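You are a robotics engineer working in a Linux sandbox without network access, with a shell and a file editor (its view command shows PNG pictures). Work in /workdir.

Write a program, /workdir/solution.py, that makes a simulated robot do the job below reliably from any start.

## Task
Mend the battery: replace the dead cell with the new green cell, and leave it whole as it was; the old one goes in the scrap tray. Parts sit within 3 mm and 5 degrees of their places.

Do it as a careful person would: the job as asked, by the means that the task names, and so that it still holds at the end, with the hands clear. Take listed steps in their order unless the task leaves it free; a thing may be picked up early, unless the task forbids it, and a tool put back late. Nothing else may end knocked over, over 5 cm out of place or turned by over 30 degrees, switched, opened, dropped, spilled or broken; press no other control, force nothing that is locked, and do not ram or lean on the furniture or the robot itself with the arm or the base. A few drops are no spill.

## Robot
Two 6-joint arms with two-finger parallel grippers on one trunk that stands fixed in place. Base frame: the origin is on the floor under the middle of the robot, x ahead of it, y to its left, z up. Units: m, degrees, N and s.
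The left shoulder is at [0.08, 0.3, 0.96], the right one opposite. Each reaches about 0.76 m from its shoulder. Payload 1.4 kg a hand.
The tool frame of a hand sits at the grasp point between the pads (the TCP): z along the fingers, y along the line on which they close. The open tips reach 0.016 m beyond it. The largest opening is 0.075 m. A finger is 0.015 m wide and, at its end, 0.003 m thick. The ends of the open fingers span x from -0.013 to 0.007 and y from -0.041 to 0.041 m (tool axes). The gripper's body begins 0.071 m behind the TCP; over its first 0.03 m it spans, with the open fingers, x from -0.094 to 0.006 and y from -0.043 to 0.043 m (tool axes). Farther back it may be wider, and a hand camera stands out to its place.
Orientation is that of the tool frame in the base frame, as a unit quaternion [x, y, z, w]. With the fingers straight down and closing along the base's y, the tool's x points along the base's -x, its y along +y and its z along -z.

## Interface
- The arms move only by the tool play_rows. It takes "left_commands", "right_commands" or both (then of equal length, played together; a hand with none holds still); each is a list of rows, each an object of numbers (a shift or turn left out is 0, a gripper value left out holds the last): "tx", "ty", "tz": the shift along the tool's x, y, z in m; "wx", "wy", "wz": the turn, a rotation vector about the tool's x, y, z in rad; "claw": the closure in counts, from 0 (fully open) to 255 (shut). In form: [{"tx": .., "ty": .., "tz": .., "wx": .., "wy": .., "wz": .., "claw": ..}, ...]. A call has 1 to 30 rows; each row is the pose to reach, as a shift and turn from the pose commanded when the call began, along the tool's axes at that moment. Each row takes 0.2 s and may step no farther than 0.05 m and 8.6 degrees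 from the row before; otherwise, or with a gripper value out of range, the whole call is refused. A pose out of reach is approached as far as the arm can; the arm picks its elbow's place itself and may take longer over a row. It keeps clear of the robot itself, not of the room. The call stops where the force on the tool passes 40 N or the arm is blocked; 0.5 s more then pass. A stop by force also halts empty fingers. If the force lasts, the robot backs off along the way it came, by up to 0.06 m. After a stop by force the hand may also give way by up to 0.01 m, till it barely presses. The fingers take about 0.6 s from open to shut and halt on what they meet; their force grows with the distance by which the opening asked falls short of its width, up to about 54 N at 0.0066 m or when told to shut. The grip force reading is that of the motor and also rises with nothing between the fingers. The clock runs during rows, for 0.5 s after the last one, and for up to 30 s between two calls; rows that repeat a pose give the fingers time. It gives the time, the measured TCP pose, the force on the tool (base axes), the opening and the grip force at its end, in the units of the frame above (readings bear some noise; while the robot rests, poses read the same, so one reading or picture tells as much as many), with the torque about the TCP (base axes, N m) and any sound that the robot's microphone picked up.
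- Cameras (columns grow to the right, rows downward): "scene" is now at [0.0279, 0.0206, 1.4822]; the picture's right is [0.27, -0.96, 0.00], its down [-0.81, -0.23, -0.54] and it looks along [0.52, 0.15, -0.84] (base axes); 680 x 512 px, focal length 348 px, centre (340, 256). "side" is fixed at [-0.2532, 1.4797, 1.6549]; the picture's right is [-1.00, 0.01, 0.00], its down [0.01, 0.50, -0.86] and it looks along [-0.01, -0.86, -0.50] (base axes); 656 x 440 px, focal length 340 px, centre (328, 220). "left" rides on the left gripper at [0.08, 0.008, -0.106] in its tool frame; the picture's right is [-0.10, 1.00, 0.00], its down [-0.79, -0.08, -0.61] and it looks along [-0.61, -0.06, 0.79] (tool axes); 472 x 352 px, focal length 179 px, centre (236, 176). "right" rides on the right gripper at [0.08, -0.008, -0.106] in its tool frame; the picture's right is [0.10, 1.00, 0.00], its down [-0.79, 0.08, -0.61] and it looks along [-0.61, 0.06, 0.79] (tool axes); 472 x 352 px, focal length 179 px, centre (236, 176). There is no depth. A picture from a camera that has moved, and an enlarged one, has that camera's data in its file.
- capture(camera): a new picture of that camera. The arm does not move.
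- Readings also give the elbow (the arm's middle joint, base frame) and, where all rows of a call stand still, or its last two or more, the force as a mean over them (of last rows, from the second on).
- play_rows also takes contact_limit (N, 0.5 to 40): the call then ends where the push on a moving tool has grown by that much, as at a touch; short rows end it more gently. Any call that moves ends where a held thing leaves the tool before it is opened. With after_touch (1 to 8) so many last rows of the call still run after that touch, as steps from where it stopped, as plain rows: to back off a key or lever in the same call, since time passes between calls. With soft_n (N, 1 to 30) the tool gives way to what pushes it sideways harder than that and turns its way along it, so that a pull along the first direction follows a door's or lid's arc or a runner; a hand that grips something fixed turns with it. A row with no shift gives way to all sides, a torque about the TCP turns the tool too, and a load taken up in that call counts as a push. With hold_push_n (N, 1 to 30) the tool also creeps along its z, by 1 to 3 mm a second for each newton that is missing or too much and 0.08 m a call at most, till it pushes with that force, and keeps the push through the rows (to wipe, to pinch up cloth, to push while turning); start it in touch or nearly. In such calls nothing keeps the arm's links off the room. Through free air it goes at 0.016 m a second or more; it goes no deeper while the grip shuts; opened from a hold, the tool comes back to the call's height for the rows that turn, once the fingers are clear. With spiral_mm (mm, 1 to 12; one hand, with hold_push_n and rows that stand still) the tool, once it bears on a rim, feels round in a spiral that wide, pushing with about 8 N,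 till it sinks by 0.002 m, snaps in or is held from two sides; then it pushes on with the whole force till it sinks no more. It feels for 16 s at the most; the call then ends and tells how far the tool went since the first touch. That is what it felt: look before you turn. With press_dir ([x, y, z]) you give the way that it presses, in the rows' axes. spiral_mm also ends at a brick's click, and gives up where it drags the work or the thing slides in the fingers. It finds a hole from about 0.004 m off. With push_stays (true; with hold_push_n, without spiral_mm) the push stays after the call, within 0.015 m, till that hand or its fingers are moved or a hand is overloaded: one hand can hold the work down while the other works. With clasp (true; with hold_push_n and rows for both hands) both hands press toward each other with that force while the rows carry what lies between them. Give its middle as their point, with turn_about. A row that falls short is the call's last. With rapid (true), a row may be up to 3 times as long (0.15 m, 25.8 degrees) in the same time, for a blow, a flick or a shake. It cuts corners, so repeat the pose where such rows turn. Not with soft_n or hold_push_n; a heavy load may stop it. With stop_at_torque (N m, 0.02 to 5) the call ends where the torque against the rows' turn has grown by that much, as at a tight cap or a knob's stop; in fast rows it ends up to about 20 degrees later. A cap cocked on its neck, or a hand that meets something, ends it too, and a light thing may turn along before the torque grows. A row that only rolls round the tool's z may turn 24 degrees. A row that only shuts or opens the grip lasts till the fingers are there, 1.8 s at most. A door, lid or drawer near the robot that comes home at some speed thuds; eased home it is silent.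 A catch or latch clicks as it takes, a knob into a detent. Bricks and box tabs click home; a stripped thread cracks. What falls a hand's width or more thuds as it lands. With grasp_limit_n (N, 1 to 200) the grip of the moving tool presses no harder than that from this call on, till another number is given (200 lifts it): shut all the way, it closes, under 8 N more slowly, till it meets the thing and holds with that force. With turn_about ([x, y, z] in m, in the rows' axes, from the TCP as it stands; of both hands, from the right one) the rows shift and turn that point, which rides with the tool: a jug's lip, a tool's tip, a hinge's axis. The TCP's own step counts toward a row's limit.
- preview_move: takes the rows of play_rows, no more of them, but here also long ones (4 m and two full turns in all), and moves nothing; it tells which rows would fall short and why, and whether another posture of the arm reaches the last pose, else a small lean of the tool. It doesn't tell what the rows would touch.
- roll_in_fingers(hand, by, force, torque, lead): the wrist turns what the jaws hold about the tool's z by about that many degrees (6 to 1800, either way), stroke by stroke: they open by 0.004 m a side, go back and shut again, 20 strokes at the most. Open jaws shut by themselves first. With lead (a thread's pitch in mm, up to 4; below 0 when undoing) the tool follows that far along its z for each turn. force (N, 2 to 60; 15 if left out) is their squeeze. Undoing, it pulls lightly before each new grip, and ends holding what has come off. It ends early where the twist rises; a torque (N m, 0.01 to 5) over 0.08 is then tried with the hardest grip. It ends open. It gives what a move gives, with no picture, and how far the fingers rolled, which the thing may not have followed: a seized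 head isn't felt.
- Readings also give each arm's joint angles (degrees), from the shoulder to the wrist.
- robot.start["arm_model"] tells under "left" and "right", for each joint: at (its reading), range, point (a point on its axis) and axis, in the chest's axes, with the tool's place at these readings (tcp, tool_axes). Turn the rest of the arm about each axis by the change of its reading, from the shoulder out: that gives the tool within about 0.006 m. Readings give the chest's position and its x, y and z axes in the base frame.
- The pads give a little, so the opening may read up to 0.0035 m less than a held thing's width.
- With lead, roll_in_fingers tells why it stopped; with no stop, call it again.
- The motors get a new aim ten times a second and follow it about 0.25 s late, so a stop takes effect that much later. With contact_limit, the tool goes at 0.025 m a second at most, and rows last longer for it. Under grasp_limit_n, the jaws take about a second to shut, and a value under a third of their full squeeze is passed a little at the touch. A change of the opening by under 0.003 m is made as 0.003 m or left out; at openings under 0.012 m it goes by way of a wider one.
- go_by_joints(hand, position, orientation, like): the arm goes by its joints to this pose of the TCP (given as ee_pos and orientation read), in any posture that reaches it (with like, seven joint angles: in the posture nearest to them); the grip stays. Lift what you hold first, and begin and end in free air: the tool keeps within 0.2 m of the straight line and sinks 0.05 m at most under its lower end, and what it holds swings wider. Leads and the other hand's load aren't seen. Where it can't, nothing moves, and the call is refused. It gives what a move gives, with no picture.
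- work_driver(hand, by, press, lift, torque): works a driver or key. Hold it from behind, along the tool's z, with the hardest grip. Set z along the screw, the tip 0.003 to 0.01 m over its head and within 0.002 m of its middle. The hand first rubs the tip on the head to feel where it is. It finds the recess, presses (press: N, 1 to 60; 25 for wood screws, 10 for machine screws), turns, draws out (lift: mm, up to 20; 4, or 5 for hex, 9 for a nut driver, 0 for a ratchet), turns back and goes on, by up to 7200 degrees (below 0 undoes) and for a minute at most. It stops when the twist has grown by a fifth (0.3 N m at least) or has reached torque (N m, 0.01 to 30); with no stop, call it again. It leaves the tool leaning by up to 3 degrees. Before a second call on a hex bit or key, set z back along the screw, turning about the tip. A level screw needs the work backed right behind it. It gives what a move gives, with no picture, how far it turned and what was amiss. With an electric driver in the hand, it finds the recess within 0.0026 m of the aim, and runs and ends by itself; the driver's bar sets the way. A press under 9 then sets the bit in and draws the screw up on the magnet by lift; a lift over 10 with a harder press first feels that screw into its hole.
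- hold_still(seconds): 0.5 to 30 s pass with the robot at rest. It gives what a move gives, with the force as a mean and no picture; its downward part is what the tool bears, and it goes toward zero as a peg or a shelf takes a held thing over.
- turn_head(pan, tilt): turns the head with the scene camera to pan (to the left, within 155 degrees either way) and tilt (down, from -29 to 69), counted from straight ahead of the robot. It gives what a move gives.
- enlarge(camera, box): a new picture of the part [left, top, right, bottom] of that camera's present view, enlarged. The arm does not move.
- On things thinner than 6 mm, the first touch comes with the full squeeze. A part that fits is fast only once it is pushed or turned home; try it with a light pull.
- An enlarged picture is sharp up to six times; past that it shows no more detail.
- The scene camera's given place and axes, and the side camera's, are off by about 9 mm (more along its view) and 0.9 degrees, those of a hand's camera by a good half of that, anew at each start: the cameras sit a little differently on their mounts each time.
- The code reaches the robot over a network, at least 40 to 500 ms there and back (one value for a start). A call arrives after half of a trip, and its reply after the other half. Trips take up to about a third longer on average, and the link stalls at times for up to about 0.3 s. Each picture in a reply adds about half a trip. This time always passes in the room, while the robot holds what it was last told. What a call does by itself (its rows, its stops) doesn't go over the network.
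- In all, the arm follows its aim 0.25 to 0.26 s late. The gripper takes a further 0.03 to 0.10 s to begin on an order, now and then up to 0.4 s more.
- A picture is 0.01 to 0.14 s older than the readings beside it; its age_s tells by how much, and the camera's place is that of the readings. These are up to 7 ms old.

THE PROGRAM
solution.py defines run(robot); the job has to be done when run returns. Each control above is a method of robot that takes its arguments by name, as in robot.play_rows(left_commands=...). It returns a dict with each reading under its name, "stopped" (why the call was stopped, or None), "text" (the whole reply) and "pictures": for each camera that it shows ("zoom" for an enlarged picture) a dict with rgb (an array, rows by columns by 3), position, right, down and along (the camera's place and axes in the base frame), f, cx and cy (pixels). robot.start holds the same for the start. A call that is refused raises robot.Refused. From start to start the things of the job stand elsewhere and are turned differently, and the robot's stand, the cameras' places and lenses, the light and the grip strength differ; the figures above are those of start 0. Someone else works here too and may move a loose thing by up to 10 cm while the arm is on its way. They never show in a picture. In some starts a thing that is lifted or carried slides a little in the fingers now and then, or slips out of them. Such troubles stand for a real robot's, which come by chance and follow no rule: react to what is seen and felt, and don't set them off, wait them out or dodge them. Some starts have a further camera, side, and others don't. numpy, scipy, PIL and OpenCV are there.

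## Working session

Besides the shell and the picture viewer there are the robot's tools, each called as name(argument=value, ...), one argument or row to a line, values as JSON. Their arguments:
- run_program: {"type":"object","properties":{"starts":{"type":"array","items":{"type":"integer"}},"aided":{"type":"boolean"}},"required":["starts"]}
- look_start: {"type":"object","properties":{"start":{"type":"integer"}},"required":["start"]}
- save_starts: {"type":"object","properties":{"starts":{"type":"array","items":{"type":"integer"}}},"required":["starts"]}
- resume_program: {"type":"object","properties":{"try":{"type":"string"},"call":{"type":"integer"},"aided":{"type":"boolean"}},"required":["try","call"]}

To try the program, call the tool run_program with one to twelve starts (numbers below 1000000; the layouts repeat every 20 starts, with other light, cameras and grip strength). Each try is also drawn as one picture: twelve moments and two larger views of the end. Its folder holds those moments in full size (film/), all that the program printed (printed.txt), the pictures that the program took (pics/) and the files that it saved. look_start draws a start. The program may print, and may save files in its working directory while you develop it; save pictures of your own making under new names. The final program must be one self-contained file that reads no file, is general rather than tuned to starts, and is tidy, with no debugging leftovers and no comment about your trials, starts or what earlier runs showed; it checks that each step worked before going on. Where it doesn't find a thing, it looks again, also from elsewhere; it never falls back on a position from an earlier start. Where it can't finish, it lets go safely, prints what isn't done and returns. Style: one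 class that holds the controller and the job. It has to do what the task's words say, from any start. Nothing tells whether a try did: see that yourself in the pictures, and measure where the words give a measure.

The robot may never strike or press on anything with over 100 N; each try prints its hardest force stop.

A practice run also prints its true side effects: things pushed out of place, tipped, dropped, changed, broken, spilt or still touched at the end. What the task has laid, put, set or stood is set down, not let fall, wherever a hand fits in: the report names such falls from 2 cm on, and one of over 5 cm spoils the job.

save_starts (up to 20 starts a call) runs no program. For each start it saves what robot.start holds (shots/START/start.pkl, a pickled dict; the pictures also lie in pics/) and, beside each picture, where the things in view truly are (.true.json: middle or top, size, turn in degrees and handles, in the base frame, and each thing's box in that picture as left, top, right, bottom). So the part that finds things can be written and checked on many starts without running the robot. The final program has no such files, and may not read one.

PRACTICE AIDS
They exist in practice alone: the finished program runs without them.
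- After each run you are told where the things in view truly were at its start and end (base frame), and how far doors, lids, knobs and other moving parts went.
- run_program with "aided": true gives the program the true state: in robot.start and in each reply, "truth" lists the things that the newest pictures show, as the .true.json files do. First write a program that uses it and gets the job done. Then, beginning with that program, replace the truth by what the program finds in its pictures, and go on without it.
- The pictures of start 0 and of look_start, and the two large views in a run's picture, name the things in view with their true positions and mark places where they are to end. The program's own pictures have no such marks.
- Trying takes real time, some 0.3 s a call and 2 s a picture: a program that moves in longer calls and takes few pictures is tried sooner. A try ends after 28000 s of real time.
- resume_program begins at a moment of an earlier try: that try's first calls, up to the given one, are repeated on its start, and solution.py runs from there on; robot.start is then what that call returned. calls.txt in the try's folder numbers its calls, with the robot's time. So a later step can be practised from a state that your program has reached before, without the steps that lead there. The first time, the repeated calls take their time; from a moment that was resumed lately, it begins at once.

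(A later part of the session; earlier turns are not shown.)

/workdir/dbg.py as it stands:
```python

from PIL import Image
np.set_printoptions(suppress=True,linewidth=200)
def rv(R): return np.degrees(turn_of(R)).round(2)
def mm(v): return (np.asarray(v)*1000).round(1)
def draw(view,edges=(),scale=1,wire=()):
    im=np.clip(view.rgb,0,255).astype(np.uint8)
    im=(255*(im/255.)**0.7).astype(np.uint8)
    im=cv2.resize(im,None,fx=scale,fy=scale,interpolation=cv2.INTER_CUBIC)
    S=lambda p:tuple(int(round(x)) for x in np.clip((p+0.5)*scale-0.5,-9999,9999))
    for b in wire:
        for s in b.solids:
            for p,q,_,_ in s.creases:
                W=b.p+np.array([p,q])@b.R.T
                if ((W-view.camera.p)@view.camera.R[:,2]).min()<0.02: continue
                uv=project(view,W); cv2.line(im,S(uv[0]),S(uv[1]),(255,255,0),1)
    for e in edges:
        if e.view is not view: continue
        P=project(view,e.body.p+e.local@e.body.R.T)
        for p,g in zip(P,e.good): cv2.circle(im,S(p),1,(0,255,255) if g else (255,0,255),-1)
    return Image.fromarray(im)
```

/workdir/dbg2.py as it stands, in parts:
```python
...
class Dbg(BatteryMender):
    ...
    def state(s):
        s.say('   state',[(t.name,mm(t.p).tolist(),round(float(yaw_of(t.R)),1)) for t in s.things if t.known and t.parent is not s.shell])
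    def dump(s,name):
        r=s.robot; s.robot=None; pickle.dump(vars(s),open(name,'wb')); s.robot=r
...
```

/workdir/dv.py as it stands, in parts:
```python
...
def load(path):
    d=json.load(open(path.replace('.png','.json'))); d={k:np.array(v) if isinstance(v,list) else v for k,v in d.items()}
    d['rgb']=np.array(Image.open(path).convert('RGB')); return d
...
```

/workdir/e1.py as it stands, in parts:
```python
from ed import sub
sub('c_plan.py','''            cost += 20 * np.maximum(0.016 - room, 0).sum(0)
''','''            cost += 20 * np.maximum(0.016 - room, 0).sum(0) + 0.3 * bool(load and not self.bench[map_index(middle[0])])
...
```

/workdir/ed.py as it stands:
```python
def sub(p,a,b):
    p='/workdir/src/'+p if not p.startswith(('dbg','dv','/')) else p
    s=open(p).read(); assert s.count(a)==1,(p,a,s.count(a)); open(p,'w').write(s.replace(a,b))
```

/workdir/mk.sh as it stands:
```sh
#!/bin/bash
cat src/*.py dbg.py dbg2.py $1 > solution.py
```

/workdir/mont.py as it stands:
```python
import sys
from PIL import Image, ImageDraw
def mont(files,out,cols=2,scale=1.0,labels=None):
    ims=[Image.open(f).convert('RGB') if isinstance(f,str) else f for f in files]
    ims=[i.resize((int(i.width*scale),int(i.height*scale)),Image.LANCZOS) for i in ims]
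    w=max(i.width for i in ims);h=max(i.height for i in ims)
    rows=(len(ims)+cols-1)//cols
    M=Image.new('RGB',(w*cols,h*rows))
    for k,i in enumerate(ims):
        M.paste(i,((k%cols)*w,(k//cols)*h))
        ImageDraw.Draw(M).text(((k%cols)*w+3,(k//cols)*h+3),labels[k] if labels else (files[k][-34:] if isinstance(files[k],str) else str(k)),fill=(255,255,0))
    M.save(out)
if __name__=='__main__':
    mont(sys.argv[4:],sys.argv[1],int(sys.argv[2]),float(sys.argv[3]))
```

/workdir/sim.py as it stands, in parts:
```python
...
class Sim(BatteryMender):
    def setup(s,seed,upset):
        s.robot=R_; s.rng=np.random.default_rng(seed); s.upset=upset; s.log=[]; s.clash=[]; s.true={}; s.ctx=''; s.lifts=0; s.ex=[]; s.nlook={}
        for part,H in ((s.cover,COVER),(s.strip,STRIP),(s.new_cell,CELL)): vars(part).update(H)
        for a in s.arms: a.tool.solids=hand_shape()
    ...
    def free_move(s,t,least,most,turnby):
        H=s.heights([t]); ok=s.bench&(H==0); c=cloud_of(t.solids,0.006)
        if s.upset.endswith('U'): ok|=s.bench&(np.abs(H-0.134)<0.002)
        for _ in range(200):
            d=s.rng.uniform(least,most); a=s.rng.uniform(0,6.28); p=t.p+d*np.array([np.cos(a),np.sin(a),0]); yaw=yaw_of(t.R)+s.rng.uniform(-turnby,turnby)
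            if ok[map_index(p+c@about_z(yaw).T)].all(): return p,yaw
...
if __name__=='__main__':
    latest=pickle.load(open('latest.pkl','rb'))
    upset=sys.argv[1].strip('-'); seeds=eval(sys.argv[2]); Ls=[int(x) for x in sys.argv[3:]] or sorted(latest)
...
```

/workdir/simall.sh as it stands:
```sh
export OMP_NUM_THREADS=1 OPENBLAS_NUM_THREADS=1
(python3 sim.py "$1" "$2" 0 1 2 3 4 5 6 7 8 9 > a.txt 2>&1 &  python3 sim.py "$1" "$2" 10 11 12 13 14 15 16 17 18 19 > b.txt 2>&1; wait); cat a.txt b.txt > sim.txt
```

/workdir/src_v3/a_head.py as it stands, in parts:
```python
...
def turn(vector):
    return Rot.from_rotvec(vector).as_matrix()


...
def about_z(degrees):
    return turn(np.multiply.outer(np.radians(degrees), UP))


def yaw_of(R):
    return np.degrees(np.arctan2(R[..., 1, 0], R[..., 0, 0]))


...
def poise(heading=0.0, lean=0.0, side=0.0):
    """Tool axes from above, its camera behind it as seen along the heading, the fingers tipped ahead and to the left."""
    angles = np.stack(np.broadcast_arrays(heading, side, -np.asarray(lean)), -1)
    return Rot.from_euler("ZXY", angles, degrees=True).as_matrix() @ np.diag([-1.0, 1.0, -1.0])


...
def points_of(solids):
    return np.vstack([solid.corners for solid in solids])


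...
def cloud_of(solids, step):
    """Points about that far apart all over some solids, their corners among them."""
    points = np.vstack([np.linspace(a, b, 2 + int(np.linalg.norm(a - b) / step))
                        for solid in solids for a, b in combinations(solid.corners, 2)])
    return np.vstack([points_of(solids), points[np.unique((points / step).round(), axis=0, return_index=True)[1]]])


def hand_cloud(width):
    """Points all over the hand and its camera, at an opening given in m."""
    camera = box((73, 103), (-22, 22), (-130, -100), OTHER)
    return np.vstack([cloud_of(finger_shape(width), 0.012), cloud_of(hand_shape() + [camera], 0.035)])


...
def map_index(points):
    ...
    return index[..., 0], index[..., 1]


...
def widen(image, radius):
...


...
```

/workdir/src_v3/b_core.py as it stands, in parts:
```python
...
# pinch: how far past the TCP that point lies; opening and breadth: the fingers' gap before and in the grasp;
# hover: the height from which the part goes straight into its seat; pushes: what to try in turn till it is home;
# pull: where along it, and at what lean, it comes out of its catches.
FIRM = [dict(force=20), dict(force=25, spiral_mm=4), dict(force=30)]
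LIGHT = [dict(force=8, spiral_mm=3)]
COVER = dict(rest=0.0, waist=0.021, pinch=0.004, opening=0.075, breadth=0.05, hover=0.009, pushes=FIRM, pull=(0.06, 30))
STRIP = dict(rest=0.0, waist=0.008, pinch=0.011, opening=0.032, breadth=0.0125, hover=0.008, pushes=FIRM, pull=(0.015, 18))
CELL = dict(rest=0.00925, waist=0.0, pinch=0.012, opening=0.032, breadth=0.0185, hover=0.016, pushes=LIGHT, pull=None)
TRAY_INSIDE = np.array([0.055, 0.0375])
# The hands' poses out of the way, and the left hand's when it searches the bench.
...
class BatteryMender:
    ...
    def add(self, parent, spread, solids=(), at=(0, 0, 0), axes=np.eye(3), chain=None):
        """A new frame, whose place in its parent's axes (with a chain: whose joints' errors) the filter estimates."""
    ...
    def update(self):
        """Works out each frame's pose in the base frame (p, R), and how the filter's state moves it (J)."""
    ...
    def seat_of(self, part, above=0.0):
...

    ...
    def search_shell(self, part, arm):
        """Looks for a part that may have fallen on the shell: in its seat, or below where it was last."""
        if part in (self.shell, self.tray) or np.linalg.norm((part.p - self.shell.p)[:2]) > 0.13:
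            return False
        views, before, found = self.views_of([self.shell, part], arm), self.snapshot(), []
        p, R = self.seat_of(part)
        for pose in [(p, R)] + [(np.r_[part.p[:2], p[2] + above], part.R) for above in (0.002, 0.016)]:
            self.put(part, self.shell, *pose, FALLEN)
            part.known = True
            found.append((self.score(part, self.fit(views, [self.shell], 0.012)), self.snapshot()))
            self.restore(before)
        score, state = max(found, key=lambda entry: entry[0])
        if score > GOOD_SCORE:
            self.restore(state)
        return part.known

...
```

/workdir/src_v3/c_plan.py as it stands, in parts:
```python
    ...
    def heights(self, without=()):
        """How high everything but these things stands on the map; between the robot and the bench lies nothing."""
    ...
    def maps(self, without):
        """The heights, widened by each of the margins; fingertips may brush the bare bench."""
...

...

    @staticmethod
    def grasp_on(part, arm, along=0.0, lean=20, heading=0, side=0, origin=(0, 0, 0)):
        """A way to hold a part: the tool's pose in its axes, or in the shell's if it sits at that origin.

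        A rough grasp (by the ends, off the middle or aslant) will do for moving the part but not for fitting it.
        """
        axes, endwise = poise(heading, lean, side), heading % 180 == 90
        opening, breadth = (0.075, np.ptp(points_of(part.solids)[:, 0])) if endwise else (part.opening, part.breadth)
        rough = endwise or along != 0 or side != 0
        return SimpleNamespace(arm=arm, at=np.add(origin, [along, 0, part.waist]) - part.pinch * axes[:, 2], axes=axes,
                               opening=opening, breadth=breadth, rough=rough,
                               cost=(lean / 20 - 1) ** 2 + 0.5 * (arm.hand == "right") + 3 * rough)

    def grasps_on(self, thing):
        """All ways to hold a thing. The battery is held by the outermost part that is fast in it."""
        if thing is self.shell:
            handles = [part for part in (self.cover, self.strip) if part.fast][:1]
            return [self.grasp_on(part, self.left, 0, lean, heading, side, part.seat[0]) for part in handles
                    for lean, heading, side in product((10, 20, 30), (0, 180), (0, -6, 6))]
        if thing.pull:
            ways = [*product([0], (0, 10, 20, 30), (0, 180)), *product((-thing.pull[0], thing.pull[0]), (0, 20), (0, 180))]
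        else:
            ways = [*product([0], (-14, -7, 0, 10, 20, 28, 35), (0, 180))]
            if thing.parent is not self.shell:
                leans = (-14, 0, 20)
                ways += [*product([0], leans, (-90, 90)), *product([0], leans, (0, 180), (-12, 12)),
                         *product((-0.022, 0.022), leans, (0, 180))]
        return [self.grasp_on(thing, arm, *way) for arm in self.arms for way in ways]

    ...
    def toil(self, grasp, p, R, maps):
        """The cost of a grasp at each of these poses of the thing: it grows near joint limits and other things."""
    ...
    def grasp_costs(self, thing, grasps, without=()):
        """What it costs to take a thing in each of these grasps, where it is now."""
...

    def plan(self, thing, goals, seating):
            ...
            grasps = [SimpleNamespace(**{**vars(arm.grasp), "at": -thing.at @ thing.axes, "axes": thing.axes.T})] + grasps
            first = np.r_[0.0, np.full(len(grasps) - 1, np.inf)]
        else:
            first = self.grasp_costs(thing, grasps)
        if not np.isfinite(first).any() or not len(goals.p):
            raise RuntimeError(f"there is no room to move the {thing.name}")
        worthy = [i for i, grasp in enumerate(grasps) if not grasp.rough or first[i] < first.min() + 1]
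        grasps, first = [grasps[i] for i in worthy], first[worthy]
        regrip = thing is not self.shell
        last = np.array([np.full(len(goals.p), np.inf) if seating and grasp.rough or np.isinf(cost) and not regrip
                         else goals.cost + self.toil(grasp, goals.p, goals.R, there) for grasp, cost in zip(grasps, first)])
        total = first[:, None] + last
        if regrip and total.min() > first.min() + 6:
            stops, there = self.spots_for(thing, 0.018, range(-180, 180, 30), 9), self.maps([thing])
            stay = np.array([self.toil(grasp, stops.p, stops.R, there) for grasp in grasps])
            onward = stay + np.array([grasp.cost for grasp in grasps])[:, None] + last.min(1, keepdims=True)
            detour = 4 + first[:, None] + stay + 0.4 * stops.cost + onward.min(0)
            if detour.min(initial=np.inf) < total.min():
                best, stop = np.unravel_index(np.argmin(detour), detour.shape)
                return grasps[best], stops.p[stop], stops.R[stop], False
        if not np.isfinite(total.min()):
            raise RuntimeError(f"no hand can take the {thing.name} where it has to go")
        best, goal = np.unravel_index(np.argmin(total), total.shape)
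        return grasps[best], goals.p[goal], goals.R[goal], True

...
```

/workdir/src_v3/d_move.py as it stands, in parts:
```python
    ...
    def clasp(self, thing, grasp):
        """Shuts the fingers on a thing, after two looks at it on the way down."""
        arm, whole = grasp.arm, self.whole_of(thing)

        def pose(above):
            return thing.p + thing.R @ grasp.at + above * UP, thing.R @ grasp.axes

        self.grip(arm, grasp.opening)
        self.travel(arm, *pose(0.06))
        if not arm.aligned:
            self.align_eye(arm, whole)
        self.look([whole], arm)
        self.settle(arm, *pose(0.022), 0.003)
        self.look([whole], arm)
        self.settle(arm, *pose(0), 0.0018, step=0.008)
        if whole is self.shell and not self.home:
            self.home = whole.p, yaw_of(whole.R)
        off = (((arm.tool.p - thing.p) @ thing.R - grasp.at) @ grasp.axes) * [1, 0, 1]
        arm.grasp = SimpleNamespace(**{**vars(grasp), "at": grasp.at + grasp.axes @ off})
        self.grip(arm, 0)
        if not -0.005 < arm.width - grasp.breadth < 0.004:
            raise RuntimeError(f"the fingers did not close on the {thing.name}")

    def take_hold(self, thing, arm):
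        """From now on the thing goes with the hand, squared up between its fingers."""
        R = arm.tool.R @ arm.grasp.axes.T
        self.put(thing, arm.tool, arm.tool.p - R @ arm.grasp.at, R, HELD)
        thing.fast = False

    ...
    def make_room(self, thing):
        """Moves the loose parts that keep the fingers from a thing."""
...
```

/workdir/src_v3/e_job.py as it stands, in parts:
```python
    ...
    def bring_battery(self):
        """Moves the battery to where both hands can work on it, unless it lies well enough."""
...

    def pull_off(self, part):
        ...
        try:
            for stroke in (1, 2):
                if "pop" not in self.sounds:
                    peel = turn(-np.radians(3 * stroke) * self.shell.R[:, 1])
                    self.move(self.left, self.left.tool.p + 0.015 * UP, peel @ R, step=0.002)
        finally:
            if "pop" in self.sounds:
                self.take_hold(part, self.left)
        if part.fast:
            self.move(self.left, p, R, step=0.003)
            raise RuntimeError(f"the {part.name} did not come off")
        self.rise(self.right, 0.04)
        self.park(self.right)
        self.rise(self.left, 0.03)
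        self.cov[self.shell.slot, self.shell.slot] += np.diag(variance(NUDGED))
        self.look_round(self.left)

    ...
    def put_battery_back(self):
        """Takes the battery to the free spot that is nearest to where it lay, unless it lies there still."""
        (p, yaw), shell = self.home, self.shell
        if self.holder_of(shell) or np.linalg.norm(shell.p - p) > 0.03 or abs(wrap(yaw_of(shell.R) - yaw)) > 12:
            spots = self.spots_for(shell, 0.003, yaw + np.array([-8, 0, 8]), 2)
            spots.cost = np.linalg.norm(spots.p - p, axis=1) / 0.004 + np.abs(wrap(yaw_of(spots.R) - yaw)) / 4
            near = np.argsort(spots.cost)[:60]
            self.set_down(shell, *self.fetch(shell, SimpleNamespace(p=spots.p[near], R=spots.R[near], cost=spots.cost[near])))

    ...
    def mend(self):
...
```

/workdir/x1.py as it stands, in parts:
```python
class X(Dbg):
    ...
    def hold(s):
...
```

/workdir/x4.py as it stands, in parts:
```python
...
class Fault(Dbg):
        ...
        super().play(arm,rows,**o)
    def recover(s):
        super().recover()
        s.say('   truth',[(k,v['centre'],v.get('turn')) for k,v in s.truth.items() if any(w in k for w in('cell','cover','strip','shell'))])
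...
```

```bash
cd /workdir && pkill -f simall.sh; pkill -f sim.py; cat a.txt b.txt | grep -c . ; cat a.txt b.txt | grep -E "FAILED|CLASH" | cut -c1-420
cat > t43.py <<'E'
# state before the strip / the cover / the cell go in, per layout
from sim import *
latest=pickle.load(open('latest.pkl','rb'))
class S2(Sim):
    def put_in(s,part):
        r=s.robot; s.robot=None; pickle.dump(vars(s),open(f'states/{s.L}_{part.name.split()[-1]}.pkl','wb')); s.robot=r
        super().put_in(part)
    def put_battery_back(s): pass
    def finish(s): pass
for L in map(int,sys.argv[1:]):
    m=state(latest[L]); m.__class__=S2; m.setup(0,''); m.L=L; m.mend()
E
export OMP_NUM_THREADS=1 OPENBLAS_NUM_THREADS=1; (python3 t43.py 0 1 2 3 4 5 6 7 8 9 & python3 t43.py 10 11 12 13 14 15 16 17 18 19; wait) | sort | uniq -c
```

```text
35
0 3 FAILED 40s battery:l>0.48,0.19,-75 cover:l~>0.56,0.26,-75 clamp:l~>0.35,0.34,30 dead:l>0.65,0.02,-45 MOVED new cell [423. 205.] 84 new:l~>0.42,0.12,60 MOVED clamp strip [314. 368.] 31   ['Trouble: there is no room to move the clamp strip']
5 1 FAILED 26s battery:l>0.50,0.12,-71 cover:l~>0.54,0.23,-60 clamp:l~>0.43,0.05,-45 dead:l>0.65,0.05,-15 MOVED new cell [340. 237.] -112 MOVED clamp strip [495. -14.] -47 MOVED cover [598. 228.] -48   ['Trouble: there is no room to move the cover']
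5 2 FAILED 29s battery:l>0.50,0.12,-71 cover:l~>0.54,0.23,-60 clamp:l~>0.43,0.05,-45 dead:l>0.65,0.05,-15 MOVED new cell [328. 214.] -114 new:l~>0.42,0.26,0 MOVED clamp strip [392.  81.] -39 MOVED cover [524. 289.] -48   ['Trouble: there is no room to move the cover']
10 1 FAILED 34s battery:l>0.43,0.31,-85 cover:l~>0.54,0.32,-75 clamp:l~>0.48,0.51,0 dead:l>0.63,0.03,-17 MOVED new cell [510.  71.] 35 MOVED clamp strip [403. 562.] 4   ['Trouble: there is no room to move the clamp strip']
14 3 FAILED 38s MOVED new cell [214. 355.] -114   ['Trouble: there is no room to move the new cell']
15 2 FAILED 42s battery:l>0.51,0.24,-91 cover:l~>0.53,0.51,-60 clamp:l~>0.45,0.32,-90 dead:l>0.63,-0.07,-30 MOVED new cell [401. 195.] -147 new:l~>0.42,0.15,-150 MOVED clamp strip [409. 295.] -72 MOVED cover [574. 531.] -78   ['Trouble: there is no room to move the cover']
     20 The battery is mended, and the dead cell is in the scrap tray.
```

```bash
cd /workdir && cat > t44.py <<'E'
# how often is there no grasp after a random move?
from dv import *
name=sys.argv[1]; out=[]
for L in map(int,sys.argv[2:]):
    m=state(f'states/{L}_{name}.pkl'); t={'strip':m.strip,'cover':m.cover,'cell':m.new_cell}[name]
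    if name=='cell':
        m0=state(f'states/{L}.pkl'); 
    rng=np.random.default_rng(L); H=widen(m.heights([t]),1); ok=m.bench&(H==0); c=cloud_of(t.solids,0.006); P=[];Y=[]
    for _ in range(3000):
        d=rng.uniform(.04,.1); a=rng.uniform(0,6.28); p=t.p+d*np.array([np.cos(a),np.sin(a),0]); yaw=yaw_of(t.R)+(rng.uniform(-180,180) if name=='cell' else 0)
        if ok[map_index(p+c@about_z(yaw).T)].all(): P.append(p);Y.append(yaw)
        if len(P)==80: break
    if not P: continue
    P=np.array(P); R=about_z(np.array(Y)); maps=m.maps([t]+[o for o in(m.strip,m.cover) if o.parent is None])
    if name=='cover': ways=[*product((0,-.06,.06,-.1,.1),(-14,0,10,20,30,40),(0,180),(0,-12,12))]
    elif name=='strip': ways=[*product((0,-.015,.015,-.028,.028),(-14,0,10,20,30,40),(0,180),(0,-15,15,-28,28))]
    C=np.array([[m.toil(m.grasp_on(t,arm,*w),P,R,maps) for w in ways] for arm in m.arms]).min(0)
    pickle.dump((ways,C,P),open(f'prof/g_{name}_{L}.pkl','wb'))
E
export OMP_NUM_THREADS=1 OPENBLAS_NUM_THREADS=1; time (python3 t44.py cover $(seq 0 19) & python3 t44.py strip $(seq 0 19); wait)
cat > t45.py <<'E'
import pickle,glob,sys,numpy as np
from itertools import product
for name,pull in(('cover',.06),('strip',.015)):
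    D=[pickle.load(open(f,'rb')) for f in sorted(glob.glob(f'prof/g_{name}_*.pkl'))]; ways=D[0][0]; C=np.hstack([d[1] for d in D])
    def rate(S):
        c=C[[ways.index(w) for w in S]].min(0); return f'none {np.isinf(c).mean():.3f} tight {(c>=10).mean():.3f}'
    S=[*product([0],(0,10,20,30),(0,180),[0]),*product((-pull,pull),(0,20),(0,180),[0])]
    print(name,C.shape,'now',rate(S),'all',rate(ways))
    for k in range(8):
        c=C[[ways.index(w) for w in S]].min(0)
        i=np.argmin([np.minimum(np.minimum(c,x),30).mean() for x in C]); S.append(ways[i]); print('  +',ways[i],rate(S))
E
python3 t45.py
```

```text
Traceback (most recent call last):
  File "/workdir/t44.py", line 18, in <module>
    pickle.dump((ways,C,P),open(f'prof/g_{name}_{L}.pkl','wb'))
                           ~~~~^^^^^^^^^^^^^^^^^^^^^^^^^^^^^^^
NotADirectoryError: [Errno 20] Not a directory: 'prof/g_cover_0.pkl'
Traceback (most recent call last):
  File "/workdir/t44.py", line 18, in <module>
    pickle.dump((ways,C,P),open(f'prof/g_{name}_{L}.pkl','wb'))
                           ~~~~^^^^^^^^^^^^^^^^^^^^^^^^^^^^^^^
NotADirectoryError: [Errno 20] Not a directory: 'prof/g_strip_0.pkl'

real	0m7.087s
user	0m12.066s
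sys	0m0.168s
Traceback (most recent call last):
  File "/workdir/t45.py", line 4, in <module>
    D=[pickle.load(open(f,'rb')) for f in sorted(glob.glob(f'prof/g_{name}_*.pkl'))]; ways=D[0][0]; C=np.hstack([d[1] for d in D])
                                                                                           ~^^^
IndexError: list index out of range
```

```bash
cd /workdir && sed -i 's#prof/g_#states/g_#' t44.py t45.py; export OMP_NUM_THREADS=1 OPENBLAS_NUM_THREADS=1; time (python3 t44.py cover $(seq 0 19) & python3 t44.py strip $(seq 0 19); wait); python3 t45.py
```

```text
cover (180, 1582) now none 0.112 tight 0.118 all none 0.011 tight 0.012
  + (0, 30, 0, 12) none 0.031 tight 0.037
  + (0.06, 20, 0, 12) none 0.018 tight 0.024
  + (0, 40, 0, -12) none 0.013 tight 0.015
  + (0, 40, 0, 12) none 0.012 tight 0.013
  + (0.1, 20, 0, 12) none 0.011 tight 0.013
  + (-0.1, 0, 0, 0) none 0.011 tight 0.013
  + (0, 20, 0, 12) none 0.011 tight 0.012
  + (0.1, 40, 0, -12) none 0.011 tight 0.012
strip (300, 1600) now none 0.109 tight 0.146 all none 0.006 tight 0.025
  + (0.028, 20, 0, 15) none 0.036 tight 0.065
  + (-0.028, 0, 0, 15) none 0.025 tight 0.055
  + (0.028, 0, 0, -15) none 0.019 tight 0.043
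  + (0.015, 0, 0, 15) none 0.016 tight 0.039
  + (-0.028, 20, 0, 15) none 0.013 tight 0.035
  + (-0.028, 20, 0, -15) none 0.011 tight 0.033
  + (0.028, -14, 0, -15) none 0.010 tight 0.033
  + (0, 20, 0, 15) none 0.009 tight 0.029
real	2m13.293s
user	3m50.041s
sys	0m0.710s
```

```bash
cd /workdir && cat > e8.py <<'E'
from ed import sub
sub('b_core.py','''        """Looks for a part that may have fallen on the shell: in its seat, or below where it was last."""''',
'''        """Looks for a part that may have fallen on the shell: in its seat, tipped off it, or below where it was last."""''')
sub('b_core.py','''        p, R = self.seat_of(part)
        for pose in [(p, R)] + [(np.r_[part.p[:2], p[2] + above], part.R) for above in (0.002, 0.016)]:
''','''        (p, R), foot = self.seat_of(part), self.shell.p
        poses = [(foot + tip @ (p - foot), tip @ R) for tip in turn(np.outer([0, -0.4, 0.4], self.shell.R[:, 0]))]
        for pose in poses + [(np.r_[part.p[:2], p[2] + above], part.R) for above in (0.002, 0.016)]:
''')
sub('b_core.py','''# hover: the height from which the part goes straight into its seat; pushes: what to try in turn till it is home;
# pull: where along it, and at what lean, it comes out of its catches.
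''','''# span: how far off its middle it can be held; hover: the height from which it goes straight into its seat;
# pushes: what to try in turn till it is home; pull: where along it, and at what lean, it comes out of its catches.
''')
sub('b_core.py','''COVER = dict(rest=0.0, waist=0.021, pinch=0.004, opening=0.075, breadth=0.05, hover=0.009, pushes=FIRM, pull=(0.06, 30))
STRIP = dict(rest=0.0, waist=0.008, pinch=0.011, opening=0.032, breadth=0.0125, hover=0.008, pushes=FIRM, pull=(0.015, 18))
CELL = dict(rest=0.00925, waist=0.0, pinch=0.012, opening=0.032, breadth=0.0185, hover=0.016, pushes=LIGHT, pull=None)
''','''COVER = dict(rest=0.0, waist=0.021, pinch=0.004, opening=0.075, breadth=0.05, span=0.06, leans=(0, 10, 20, 30),
             hover=0.009, pushes=FIRM, pull=(0.06, 30))
STRIP = dict(rest=0.0, waist=0.008, pinch=0.011, opening=0.032, breadth=0.0125, span=0.024, leans=(0, 10, 20, 30),
             hover=0.008, pushes=FIRM, pull=(0.015, 18))
CELL = dict(rest=0.00925, waist=0.0, pinch=0.012, opening=0.032, breadth=0.0185, span=0.022,
            leans=(-14, -7, 0, 10, 20, 28, 35), hover=0.016, pushes=LIGHT, pull=None)
''')
sub('c_plan.py','''        if thing.pull:
            ways = [*product([0], (0, 10, 20, 30), (0, 180)), *product((-thing.pull[0], thing.pull[0]), (0, 20), (0, 180))]
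        else:
            ways = [*product([0], (-14, -7, 0, 10, 20, 28, 35), (0, 180))]
            if thing.parent is not self.shell:
                leans = (-14, 0, 20)
                ways += [*product([0], leans, (-90, 90)), *product([0], leans, (0, 180), (-12, 12)),
                         *product((-0.022, 0.022), leans, (0, 180))]
''','''        ways, leans = [*product([0], thing.leans, (0, 180))], (-14, 0, 20, 35)
        if thing.parent is None:
            ways += [way for way in product((0, -thing.span, thing.span), leans, (0, 180), (0, -13, 13)) if way[0] or way[3]]
            ways += [*product([0], leans, (-90, 90))] if thing.rest else []
''')
sub('c_plan.py','''        A rough grasp (by the ends, off the middle or aslant) will do for moving the part but not for fitting it.
        """
        axes, endwise = poise(heading, lean, side), heading % 180 == 90
        opening, breadth = (0.075, np.ptp(points_of(part.solids)[:, 0])) if endwise else (part.opening, part.breadth)
        rough = endwise or along != 0 or side != 0
        return SimpleNamespace(arm=arm, at=np.add(origin, [along, 0, part.waist]) - part.pinch * axes[:, 2], axes=axes,
                               opening=opening, breadth=breadth, rough=rough,
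                               cost=(lean / 20 - 1) ** 2 + 0.5 * (arm.hand == "right") + 3 * rough)
''','''        A rough grasp (by the ends, off the middle or aslant) will do for moving the part but not for fitting it.
        A part with flat sides turns square to the fingers as they shut.
        """
        pinched, endwise = np.add(origin, [along, 0, part.waist]), heading % 180 == 90
        axes, shut_axes = poise(heading, lean, [side, side if part.rest else 0])
        opening, breadth = (0.075, np.ptp(points_of(part.solids)[:, 0])) if endwise else (part.opening, part.breadth)
        rough = endwise or along != 0 or side != 0
        return SimpleNamespace(arm=arm, at=pinched - part.pinch * axes[:, 2], axes=axes, opening=opening, breadth=breadth,
                               shut_at=pinched - part.pinch * shut_axes[:, 2], shut_axes=shut_axes, rough=rough,
                               cost=(lean / 20 - 1) ** 2 + 0.5 * (arm.hand == "right") + 3 * rough + abs(side) / 13)
''')
sub('d_move.py','''        arm.grasp = SimpleNamespace(**{**vars(grasp), "at": grasp.at + grasp.axes @ off})
''','''        arm.grasp = SimpleNamespace(**{**vars(grasp), "at": grasp.shut_at + grasp.shut_axes @ off, "axes": grasp.shut_axes})
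''')
sub('d_move.py','''        """From now on the thing goes with the hand, squared up between its fingers."""''','''        """From now on the thing goes with the hand."""''')
sub('a_head.py','''def hand_cloud(width):''','''@cache
def hand_cloud(width):''')
sub('a_head.py','''from itertools import''','''from functools import cache
from itertools import''')
sub('e_job.py','''        if part.fast:
            self.bring_battery()
''','''        if part.fast:
            self.make_room(part)
            self.bring_battery()
''')
E
python3 e8.py; grep -l "side" runs/02[5-9]*/log.txt | head -0; grep -h "plan battery" runs/02[679]*/log.txt | grep rough | head -20
```

```text
(no output)
```

```bash
cd /workdir && grep  "plan battery" runs/0*/log.txt | grep rough | head; grep -h "plan battery" runs/02[679]*/log.txt | awk '{print $5,$6,$7,$8}' | sed 's/->//' | sort | uniq -c; cat > t46.py <<'E'
from dv import *
import glob
for f in sorted(glob.glob('runs/02[5679]*/state.pkl')):
    m=state(f)
    for part,H in ((m.cover,COVER),(m.strip,STRIP),(m.new_cell,CELL)): vars(part).update(H)
    g=m.grasps_on(m.shell); c=m.grasp_costs(m.shell,g); fine=[x for x,y in zip(c,g) if not y.rough]
    t0=time.process_time(); cc=m.grasp_costs(m.new_cell,m.grasps_on(m.new_cell))
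    print(f.split('/')[1],round(min(fine),1),round(c.min(),1),'cell',len(cc),round(cc.min(),1),round(time.process_time()-t0,1))
E
python3 t46.py
```

```text
     80 left lean 20 
025_start22 0.0 0.0 cell 172 0.0 0.6
025_start23 0.0 0.0 cell 172 0.0 0.6
025_start25 0.0 0.0 cell 172 1.0 0.7
025_start26 0.0 0.0 cell 172 1.2 0.7
025_start27 0.0 0.0 cell 172 1.0 0.9
025_start28 0.0 0.0 cell 172 0.0 0.5
025_start31 0.0 0.0 cell 172 0.0 0.7
025_start33 0.0 0.0 cell 172 0.0 0.7
025_start36 0.0 0.0 cell 172 2.2 0.5
025_start39 0.0 0.0 cell 172 2.0 0.6
026_start41 0.0 0.0 cell 172 0.0 0.9
026_start44 0.0 0.0 cell 172 0.0 0.8
026_start48 0.0 0.0 cell 172 0.0 0.6
026_start49 0.0 0.0 cell 172 0.1 0.7
026_start51 0.0 0.0 cell 172 0.0 0.9
026_start54 0.0 0.0 cell 172 4.9 0.1
026_start55 0.0 0.0 cell 172 0.0 0.8
026_start57 0.0 0.0 cell 172 0.0 0.2
027_start40 0.0 0.0 cell 172 1.0 0.5
027_start42 0.0 0.0 cell 172 0.0 0.6
027_start43 0.0 0.0 cell 172 0.0 0.6
027_start45 0.0 0.0 cell 172 1.0 0.5
027_start46 0.0 0.0 cell 172 1.2 0.9
027_start47 0.0 0.0 cell 172 1.0 0.7
027_start50 0.0 0.0 cell 172 0.0 0.6
027_start52 0.0 0.0 cell 172 0.0 0.5
027_start53 0.0 0.0 cell 172 0.0 0.8
027_start56 0.0 0.0 cell 172 3.8 0.5
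027_start58 0.0 0.0 cell 172 0.0 1.0
027_start64 0.0 0.0 cell 172 0.0 0.8
029_start60 0.0 0.0 cell 172 1.0 0.5
029_start61 0.0 0.0 cell 172 0.0 0.7
029_start62 0.0 0.0 cell 172 1.0 0.6
029_start63 0.0 0.0 cell 172 0.0 0.8
029_start66 0.0 0.0 cell 172 0.0 0.7
029_start67 0.0 0.0 cell 172 1.0 0.8
```

```bash
cd /workdir && cat > e9.py <<'E'
from ed import sub
sub('c_plan.py','''    @staticmethod
    def grasp_on(part, arm,''','''    def grasp_on(self, part, arm,''')
sub('c_plan.py','''        A part with flat sides turns square to the fingers as they shut.
        """
        pinched, endwise = np.add(origin, [along, 0, part.waist]), heading % 180 == 90
        axes, shut_axes = poise(heading, lean, [side, side if part.rest else 0])
''','''        A part with flat sides turns square to slanting fingers as they shut, which makes another grasp of it.
        """
        axes, endwise = poise(heading, lean, side), heading % 180 == 90
        squared = self.grasp_on(part, arm, along, lean, heading, 0, origin) if side and not part.rest else None
''')
sub('c_plan.py','''        return SimpleNamespace(arm=arm, at=pinched - part.pinch * axes[:, 2], axes=axes, opening=opening, breadth=breadth,
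                               shut_at=pinched - part.pinch * shut_axes[:, 2], shut_axes=shut_axes, rough=rough,
''','''        return SimpleNamespace(arm=arm, at=np.add(origin, [along, 0, part.waist]) - part.pinch * axes[:, 2], axes=axes,
                               opening=opening, breadth=breadth, rough=rough, squared=squared,
''')
sub('d_move.py','''        arm.grasp = SimpleNamespace(**{**vars(grasp), "at": grasp.shut_at + grasp.shut_axes @ off, "axes": grasp.shut_axes})
''','''        hold = grasp.squared or grasp
        arm.grasp = SimpleNamespace(**{**vars(hold), "at": hold.at + hold.axes @ off})
''')
sub('c_plan.py','''        regrip = thing is not self.shell
        last = np.array([np.full(len(goals.p), np.inf) if seating and grasp.rough or np.isinf(cost) and not regrip
                         else goals.cost + self.toil(grasp, goals.p, goals.R, there) for grasp, cost in zip(grasps, first)])
''','''        holds, regrip = [grasp.squared or grasp for grasp in grasps], thing is not self.shell
        last = np.array([np.full(len(goals.p), np.inf) if seating and hold.rough or np.isinf(cost) and not regrip
                         else goals.cost + self.toil(hold, goals.p, goals.R, there) for hold, cost in zip(holds, first)])
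''')
sub('c_plan.py','''            stay = np.array([self.toil(grasp, stops.p, stops.R, there) for grasp in grasps])
            onward = stay + np.array([grasp.cost for grasp in grasps])[:, None] + last.min(1, keepdims=True)
''','''            stay = np.array([self.toil(hold, stops.p, stops.R, there) for hold in holds])
            onward = stay + np.array([hold.cost for hold in holds])[:, None] + last.min(1, keepdims=True)
''')
sub('e_job.py','''            near = np.argsort(spots.cost)[:60]''','''            near = np.argsort(spots.cost)[:250]''')
E
python3 e9.py
sed -i 's/yaw=yaw_of(t.R)+s.rng.uniform(-turnby,turnby)/yaw=yaw_of(t.R)+s.rng.uniform(-turnby,turnby)*(4 if t.rest else 0.2)/' sim.py
sed -i 's/for part,H in ((s.cover,COVER),(s.strip,STRIP),(s.new_cell,CELL)): vars(part).update(H)/for part,H in ((s.cover,COVER),(s.strip,STRIP),(s.new_cell,CELL),*[(c,CELL) for c in s.cells]): vars(part).update(H)/' sim.py
export OMP_NUM_THREADS=1 OPENBLAS_NUM_THREADS=1; (python3 sim.py cell,strip,cover '[3]' 0 14 5 > a.txt &  python3 sim.py cell,strip,cover '[1,2]' 5 10 15 > b.txt; wait); cat a.txt b.txt | cut -c1-420
```

```text
0 3 OK 35s battery:l>0.48,0.19,-75 cover:l~>0.56,0.26,-75 clamp:l~>0.35,0.34,30 dead:l>0.65,0.02,-45 MOVED new cell [412. 239.] 106 MOVED clamp strip [334. 292.] 27 MOVED cover [543. 349.] -74 battery:l>0.48,0.24,-25   
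14 3 FAILED 30s MOVED new cell [247. 368.] -63   ['Trouble: there is no room to move the new cell']
5 3 OK 20s battery:l>0.50,0.12,-71 cover:l~>0.54,0.23,-60 clamp:l~>0.43,0.05,-45 dead:l>0.65,0.05,-15 MOVED new cell [308. 191.] -134 MOVED clamp strip [455.   3.] -42 MOVED cover [505. 278.] -62 battery:l>0.49,0.23,-51   
5 1 OK 21s battery:l>0.50,0.12,-71 cover:l~>0.54,0.23,-60 clamp:l~>0.43,0.05,-45 dead:l>0.65,0.05,-15 MOVED new cell [309. 196.] -198 new:l>0.42,0.30,90 MOVED clamp strip [350. 107.] -48 MOVED cover [512. 262.] -67 battery:l>0.49,0.23,-51   
5 2 OK 22s battery:l>0.50,0.12,-71 cover:l~>0.54,0.23,-60 clamp:l~>0.43,0.05,-45 dead:l>0.65,0.05,-15 MOVED new cell [312. 189.] -182 new:l>0.42,0.30,90 MOVED clamp strip [493. -20.] -40 MOVED cover [524. 263.] -56 battery:l>0.49,0.23,-51   
10 1 OK 31s battery:l>0.43,0.31,-85 cover:l~>0.54,0.32,-75 clamp:l~>0.48,0.51,0 dead:l>0.63,0.03,-17 MOVED new cell [510.  71.] -51 MOVED clamp strip [479. 472.] 1 MOVED cover [556. 264.] -78 battery:l>0.50,0.27,-35   
10 2 OK 30s battery:l>0.43,0.31,-85 cover:l~>0.54,0.32,-75 clamp:l~>0.48,0.51,0 dead:l>0.63,0.03,-17 MOVED new cell [406.  66.] 136 new:l~>0.45,0.08,150 MOVED clamp strip [526. 531.] -4 MOVED cover [510. 264.] -76 battery:l>0.50,0.27,-35   
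15 1 OK 36s battery:l>0.51,0.24,-91 cover:l~>0.53,0.51,-60 clamp:l~>0.45,0.32,-90 dead:l>0.63,-0.07,-30 MOVED new cell [418. 100.] -160 MOVED clamp strip [460. 264.] -93 MOVED cover [571. 564.] -62 battery:l>0.50,0.26,-61   
15 2 OK 34s battery:l>0.51,0.24,-91 cover:l~>0.53,0.51,-60 clamp:l~>0.45,0.32,-90 dead:l>0.63,-0.07,-30 MOVED new cell [381. 115.] -99 MOVED clamp strip [414. 264.] -91 MOVED cover [602. 498.] -57 battery:l>0.50,0.26,-61   
```

```bash
cd /workdir && cat > t47.py <<'E'
# how often is there no grasp after a random move, by how much the map is pared
from dv import *
name=sys.argv[1]; tot=[]
for L in map(int,sys.argv[2:]):
    m=state(f'states/{L}.pkl' if name=='cell' and L in(4,11,14,16) else f'states/{L}_{name}.pkl'); t={'strip':m.strip,'cover':m.cover,'cell':m.new_cell}[name]
    for part,H in ((m.cover,COVER),(m.strip,STRIP),(m.new_cell,CELL)): vars(part).update(H)
    rng=np.random.default_rng(L); H=m.heights([t]); ok=m.bench&((H==0)|(np.abs(H-.134)<.002)); c=cloud_of(t.solids,0.006); P=[];Y=[]
    for _ in range(3000):
        d=rng.uniform(.04,.1); a=rng.uniform(0,6.28); p=t.p+d*np.array([np.cos(a),np.sin(a),0]); yaw=yaw_of(t.R)+(rng.uniform(-180,180) if name=='cell' else 0)
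        if ok[map_index(p+c@about_z(yaw).T)].all(): P.append(p);Y.append(yaw)
        if len(P)==80: break
    if not P: continue
    P=np.array(P); R=about_z(np.array(Y)); c0=m.clutter; left=np.arange(len(P)); row=[]
    for k in range(4):
        m.clutter=-widen(-c0,k); maps=m.maps([t]+[o for o in(m.strip,m.cover) if o.parent is None])
        for g in m.grasps_on(t):
            if len(left): left=left[np.isinf(m.toil(g,P[left],R[left],maps))]
        row.append(len(left)/len(P))
    tot.append(row)
    if row[0]: print(name,L,np.round(row,2),mm(P[left][:4,:2]).round().tolist(),flush=True)
print(name,np.mean(tot,0).round(3))
E
export OMP_NUM_THREADS=1 OPENBLAS_NUM_THREADS=1; time ((python3 t47.py cover $(seq 0 19); python3 t47.py strip $(seq 0 19)) & python3 t47.py cell $(seq 0 19); wait)
```

```text
cover 3 [0.09 0.06 0.04 0.  ] []
cell 9 [0.01 0.   0.   0.  ] []
cell 14 [0.1  0.09 0.06 0.04] [[255.0, 381.0], [252.0, 396.0], [227.0, 375.0]]
cover 14 [0.01 0.01 0.01 0.01] [[531.0, 651.0]]
cell [0.006 0.004 0.003 0.002]
cover 15 [0.1 0.1 0.1 0.1] [[606.0, 564.0], [615.0, 512.0], [622.0, 511.0], [576.0, 598.0]]
cover [0.01  0.009 0.008 0.006]
strip 1 [0.01 0.01 0.01 0.01] [[526.0, 300.0]]
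strip 4 [0.04 0.04 0.04 0.04] [[413.0, 336.0], [409.0, 355.0], [411.0, 324.0]]
strip 6 [0.05 0.05 0.05 0.05] [[361.0, 326.0], [375.0, 285.0], [371.0, 290.0], [382.0, 268.0]]
strip 11 [0.09 0.05 0.   0.  ] []
strip 12 [0.09 0.05 0.01 0.  ] []
strip 15 [0.01 0.01 0.01 0.01] [[478.0, 296.0]]
strip 16 [0.04 0.04 0.04 0.04] [[632.0, 468.0], [627.0, 476.0], [635.0, 448.0]]
strip 19 [0.01 0.   0.   0.  ] []
strip [0.017 0.012 0.008 0.008]
real	0m14.536s
user	0m19.874s
sys	0m0.435s
```

```bash
cd /workdir && python3 - <<'E'
s=open('x4.py').read()
s=s.replace("    def recover(s):","""    def grasps_on(s,t):
        G=super().grasps_on(t); f=[x for x in s.faults if x[0]=='force']
        if f and t in(s.cover,s.strip,s.shell) and t.parent is None and s.holds.get(t.name,0)==(0 if t is s.shell else 1):
            def ok(g): return g.squared and (t is s.shell or {'side':not g.squared.rough,'off':g.squared.rough,'steep':not g.squared.rough and abs(g.axes[0,2])>.5,'back':not g.squared.rough and g.axes[0,2]*np.sign(g.axes[1,1])<-.1}[f[0][1]])
            G=[g for g in G if ok(g)]
        return G
    def recover(s):""")
open('x4.py','w').write(s)
E
cat > faults.txt <<'E'
cover,1,lift; dead cell,1,mid; force,side
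battery,1,mid; force,off
battery,1,lift; force,steep
battery,2,mid; cover,1,lift; force,back
cover,1,lift; clamp strip,1,lift; battery,2,lift
dead cell,1,mid; battery,2,mid; force,side
E
./mk.sh x4.py
```

```text
(no output)
```

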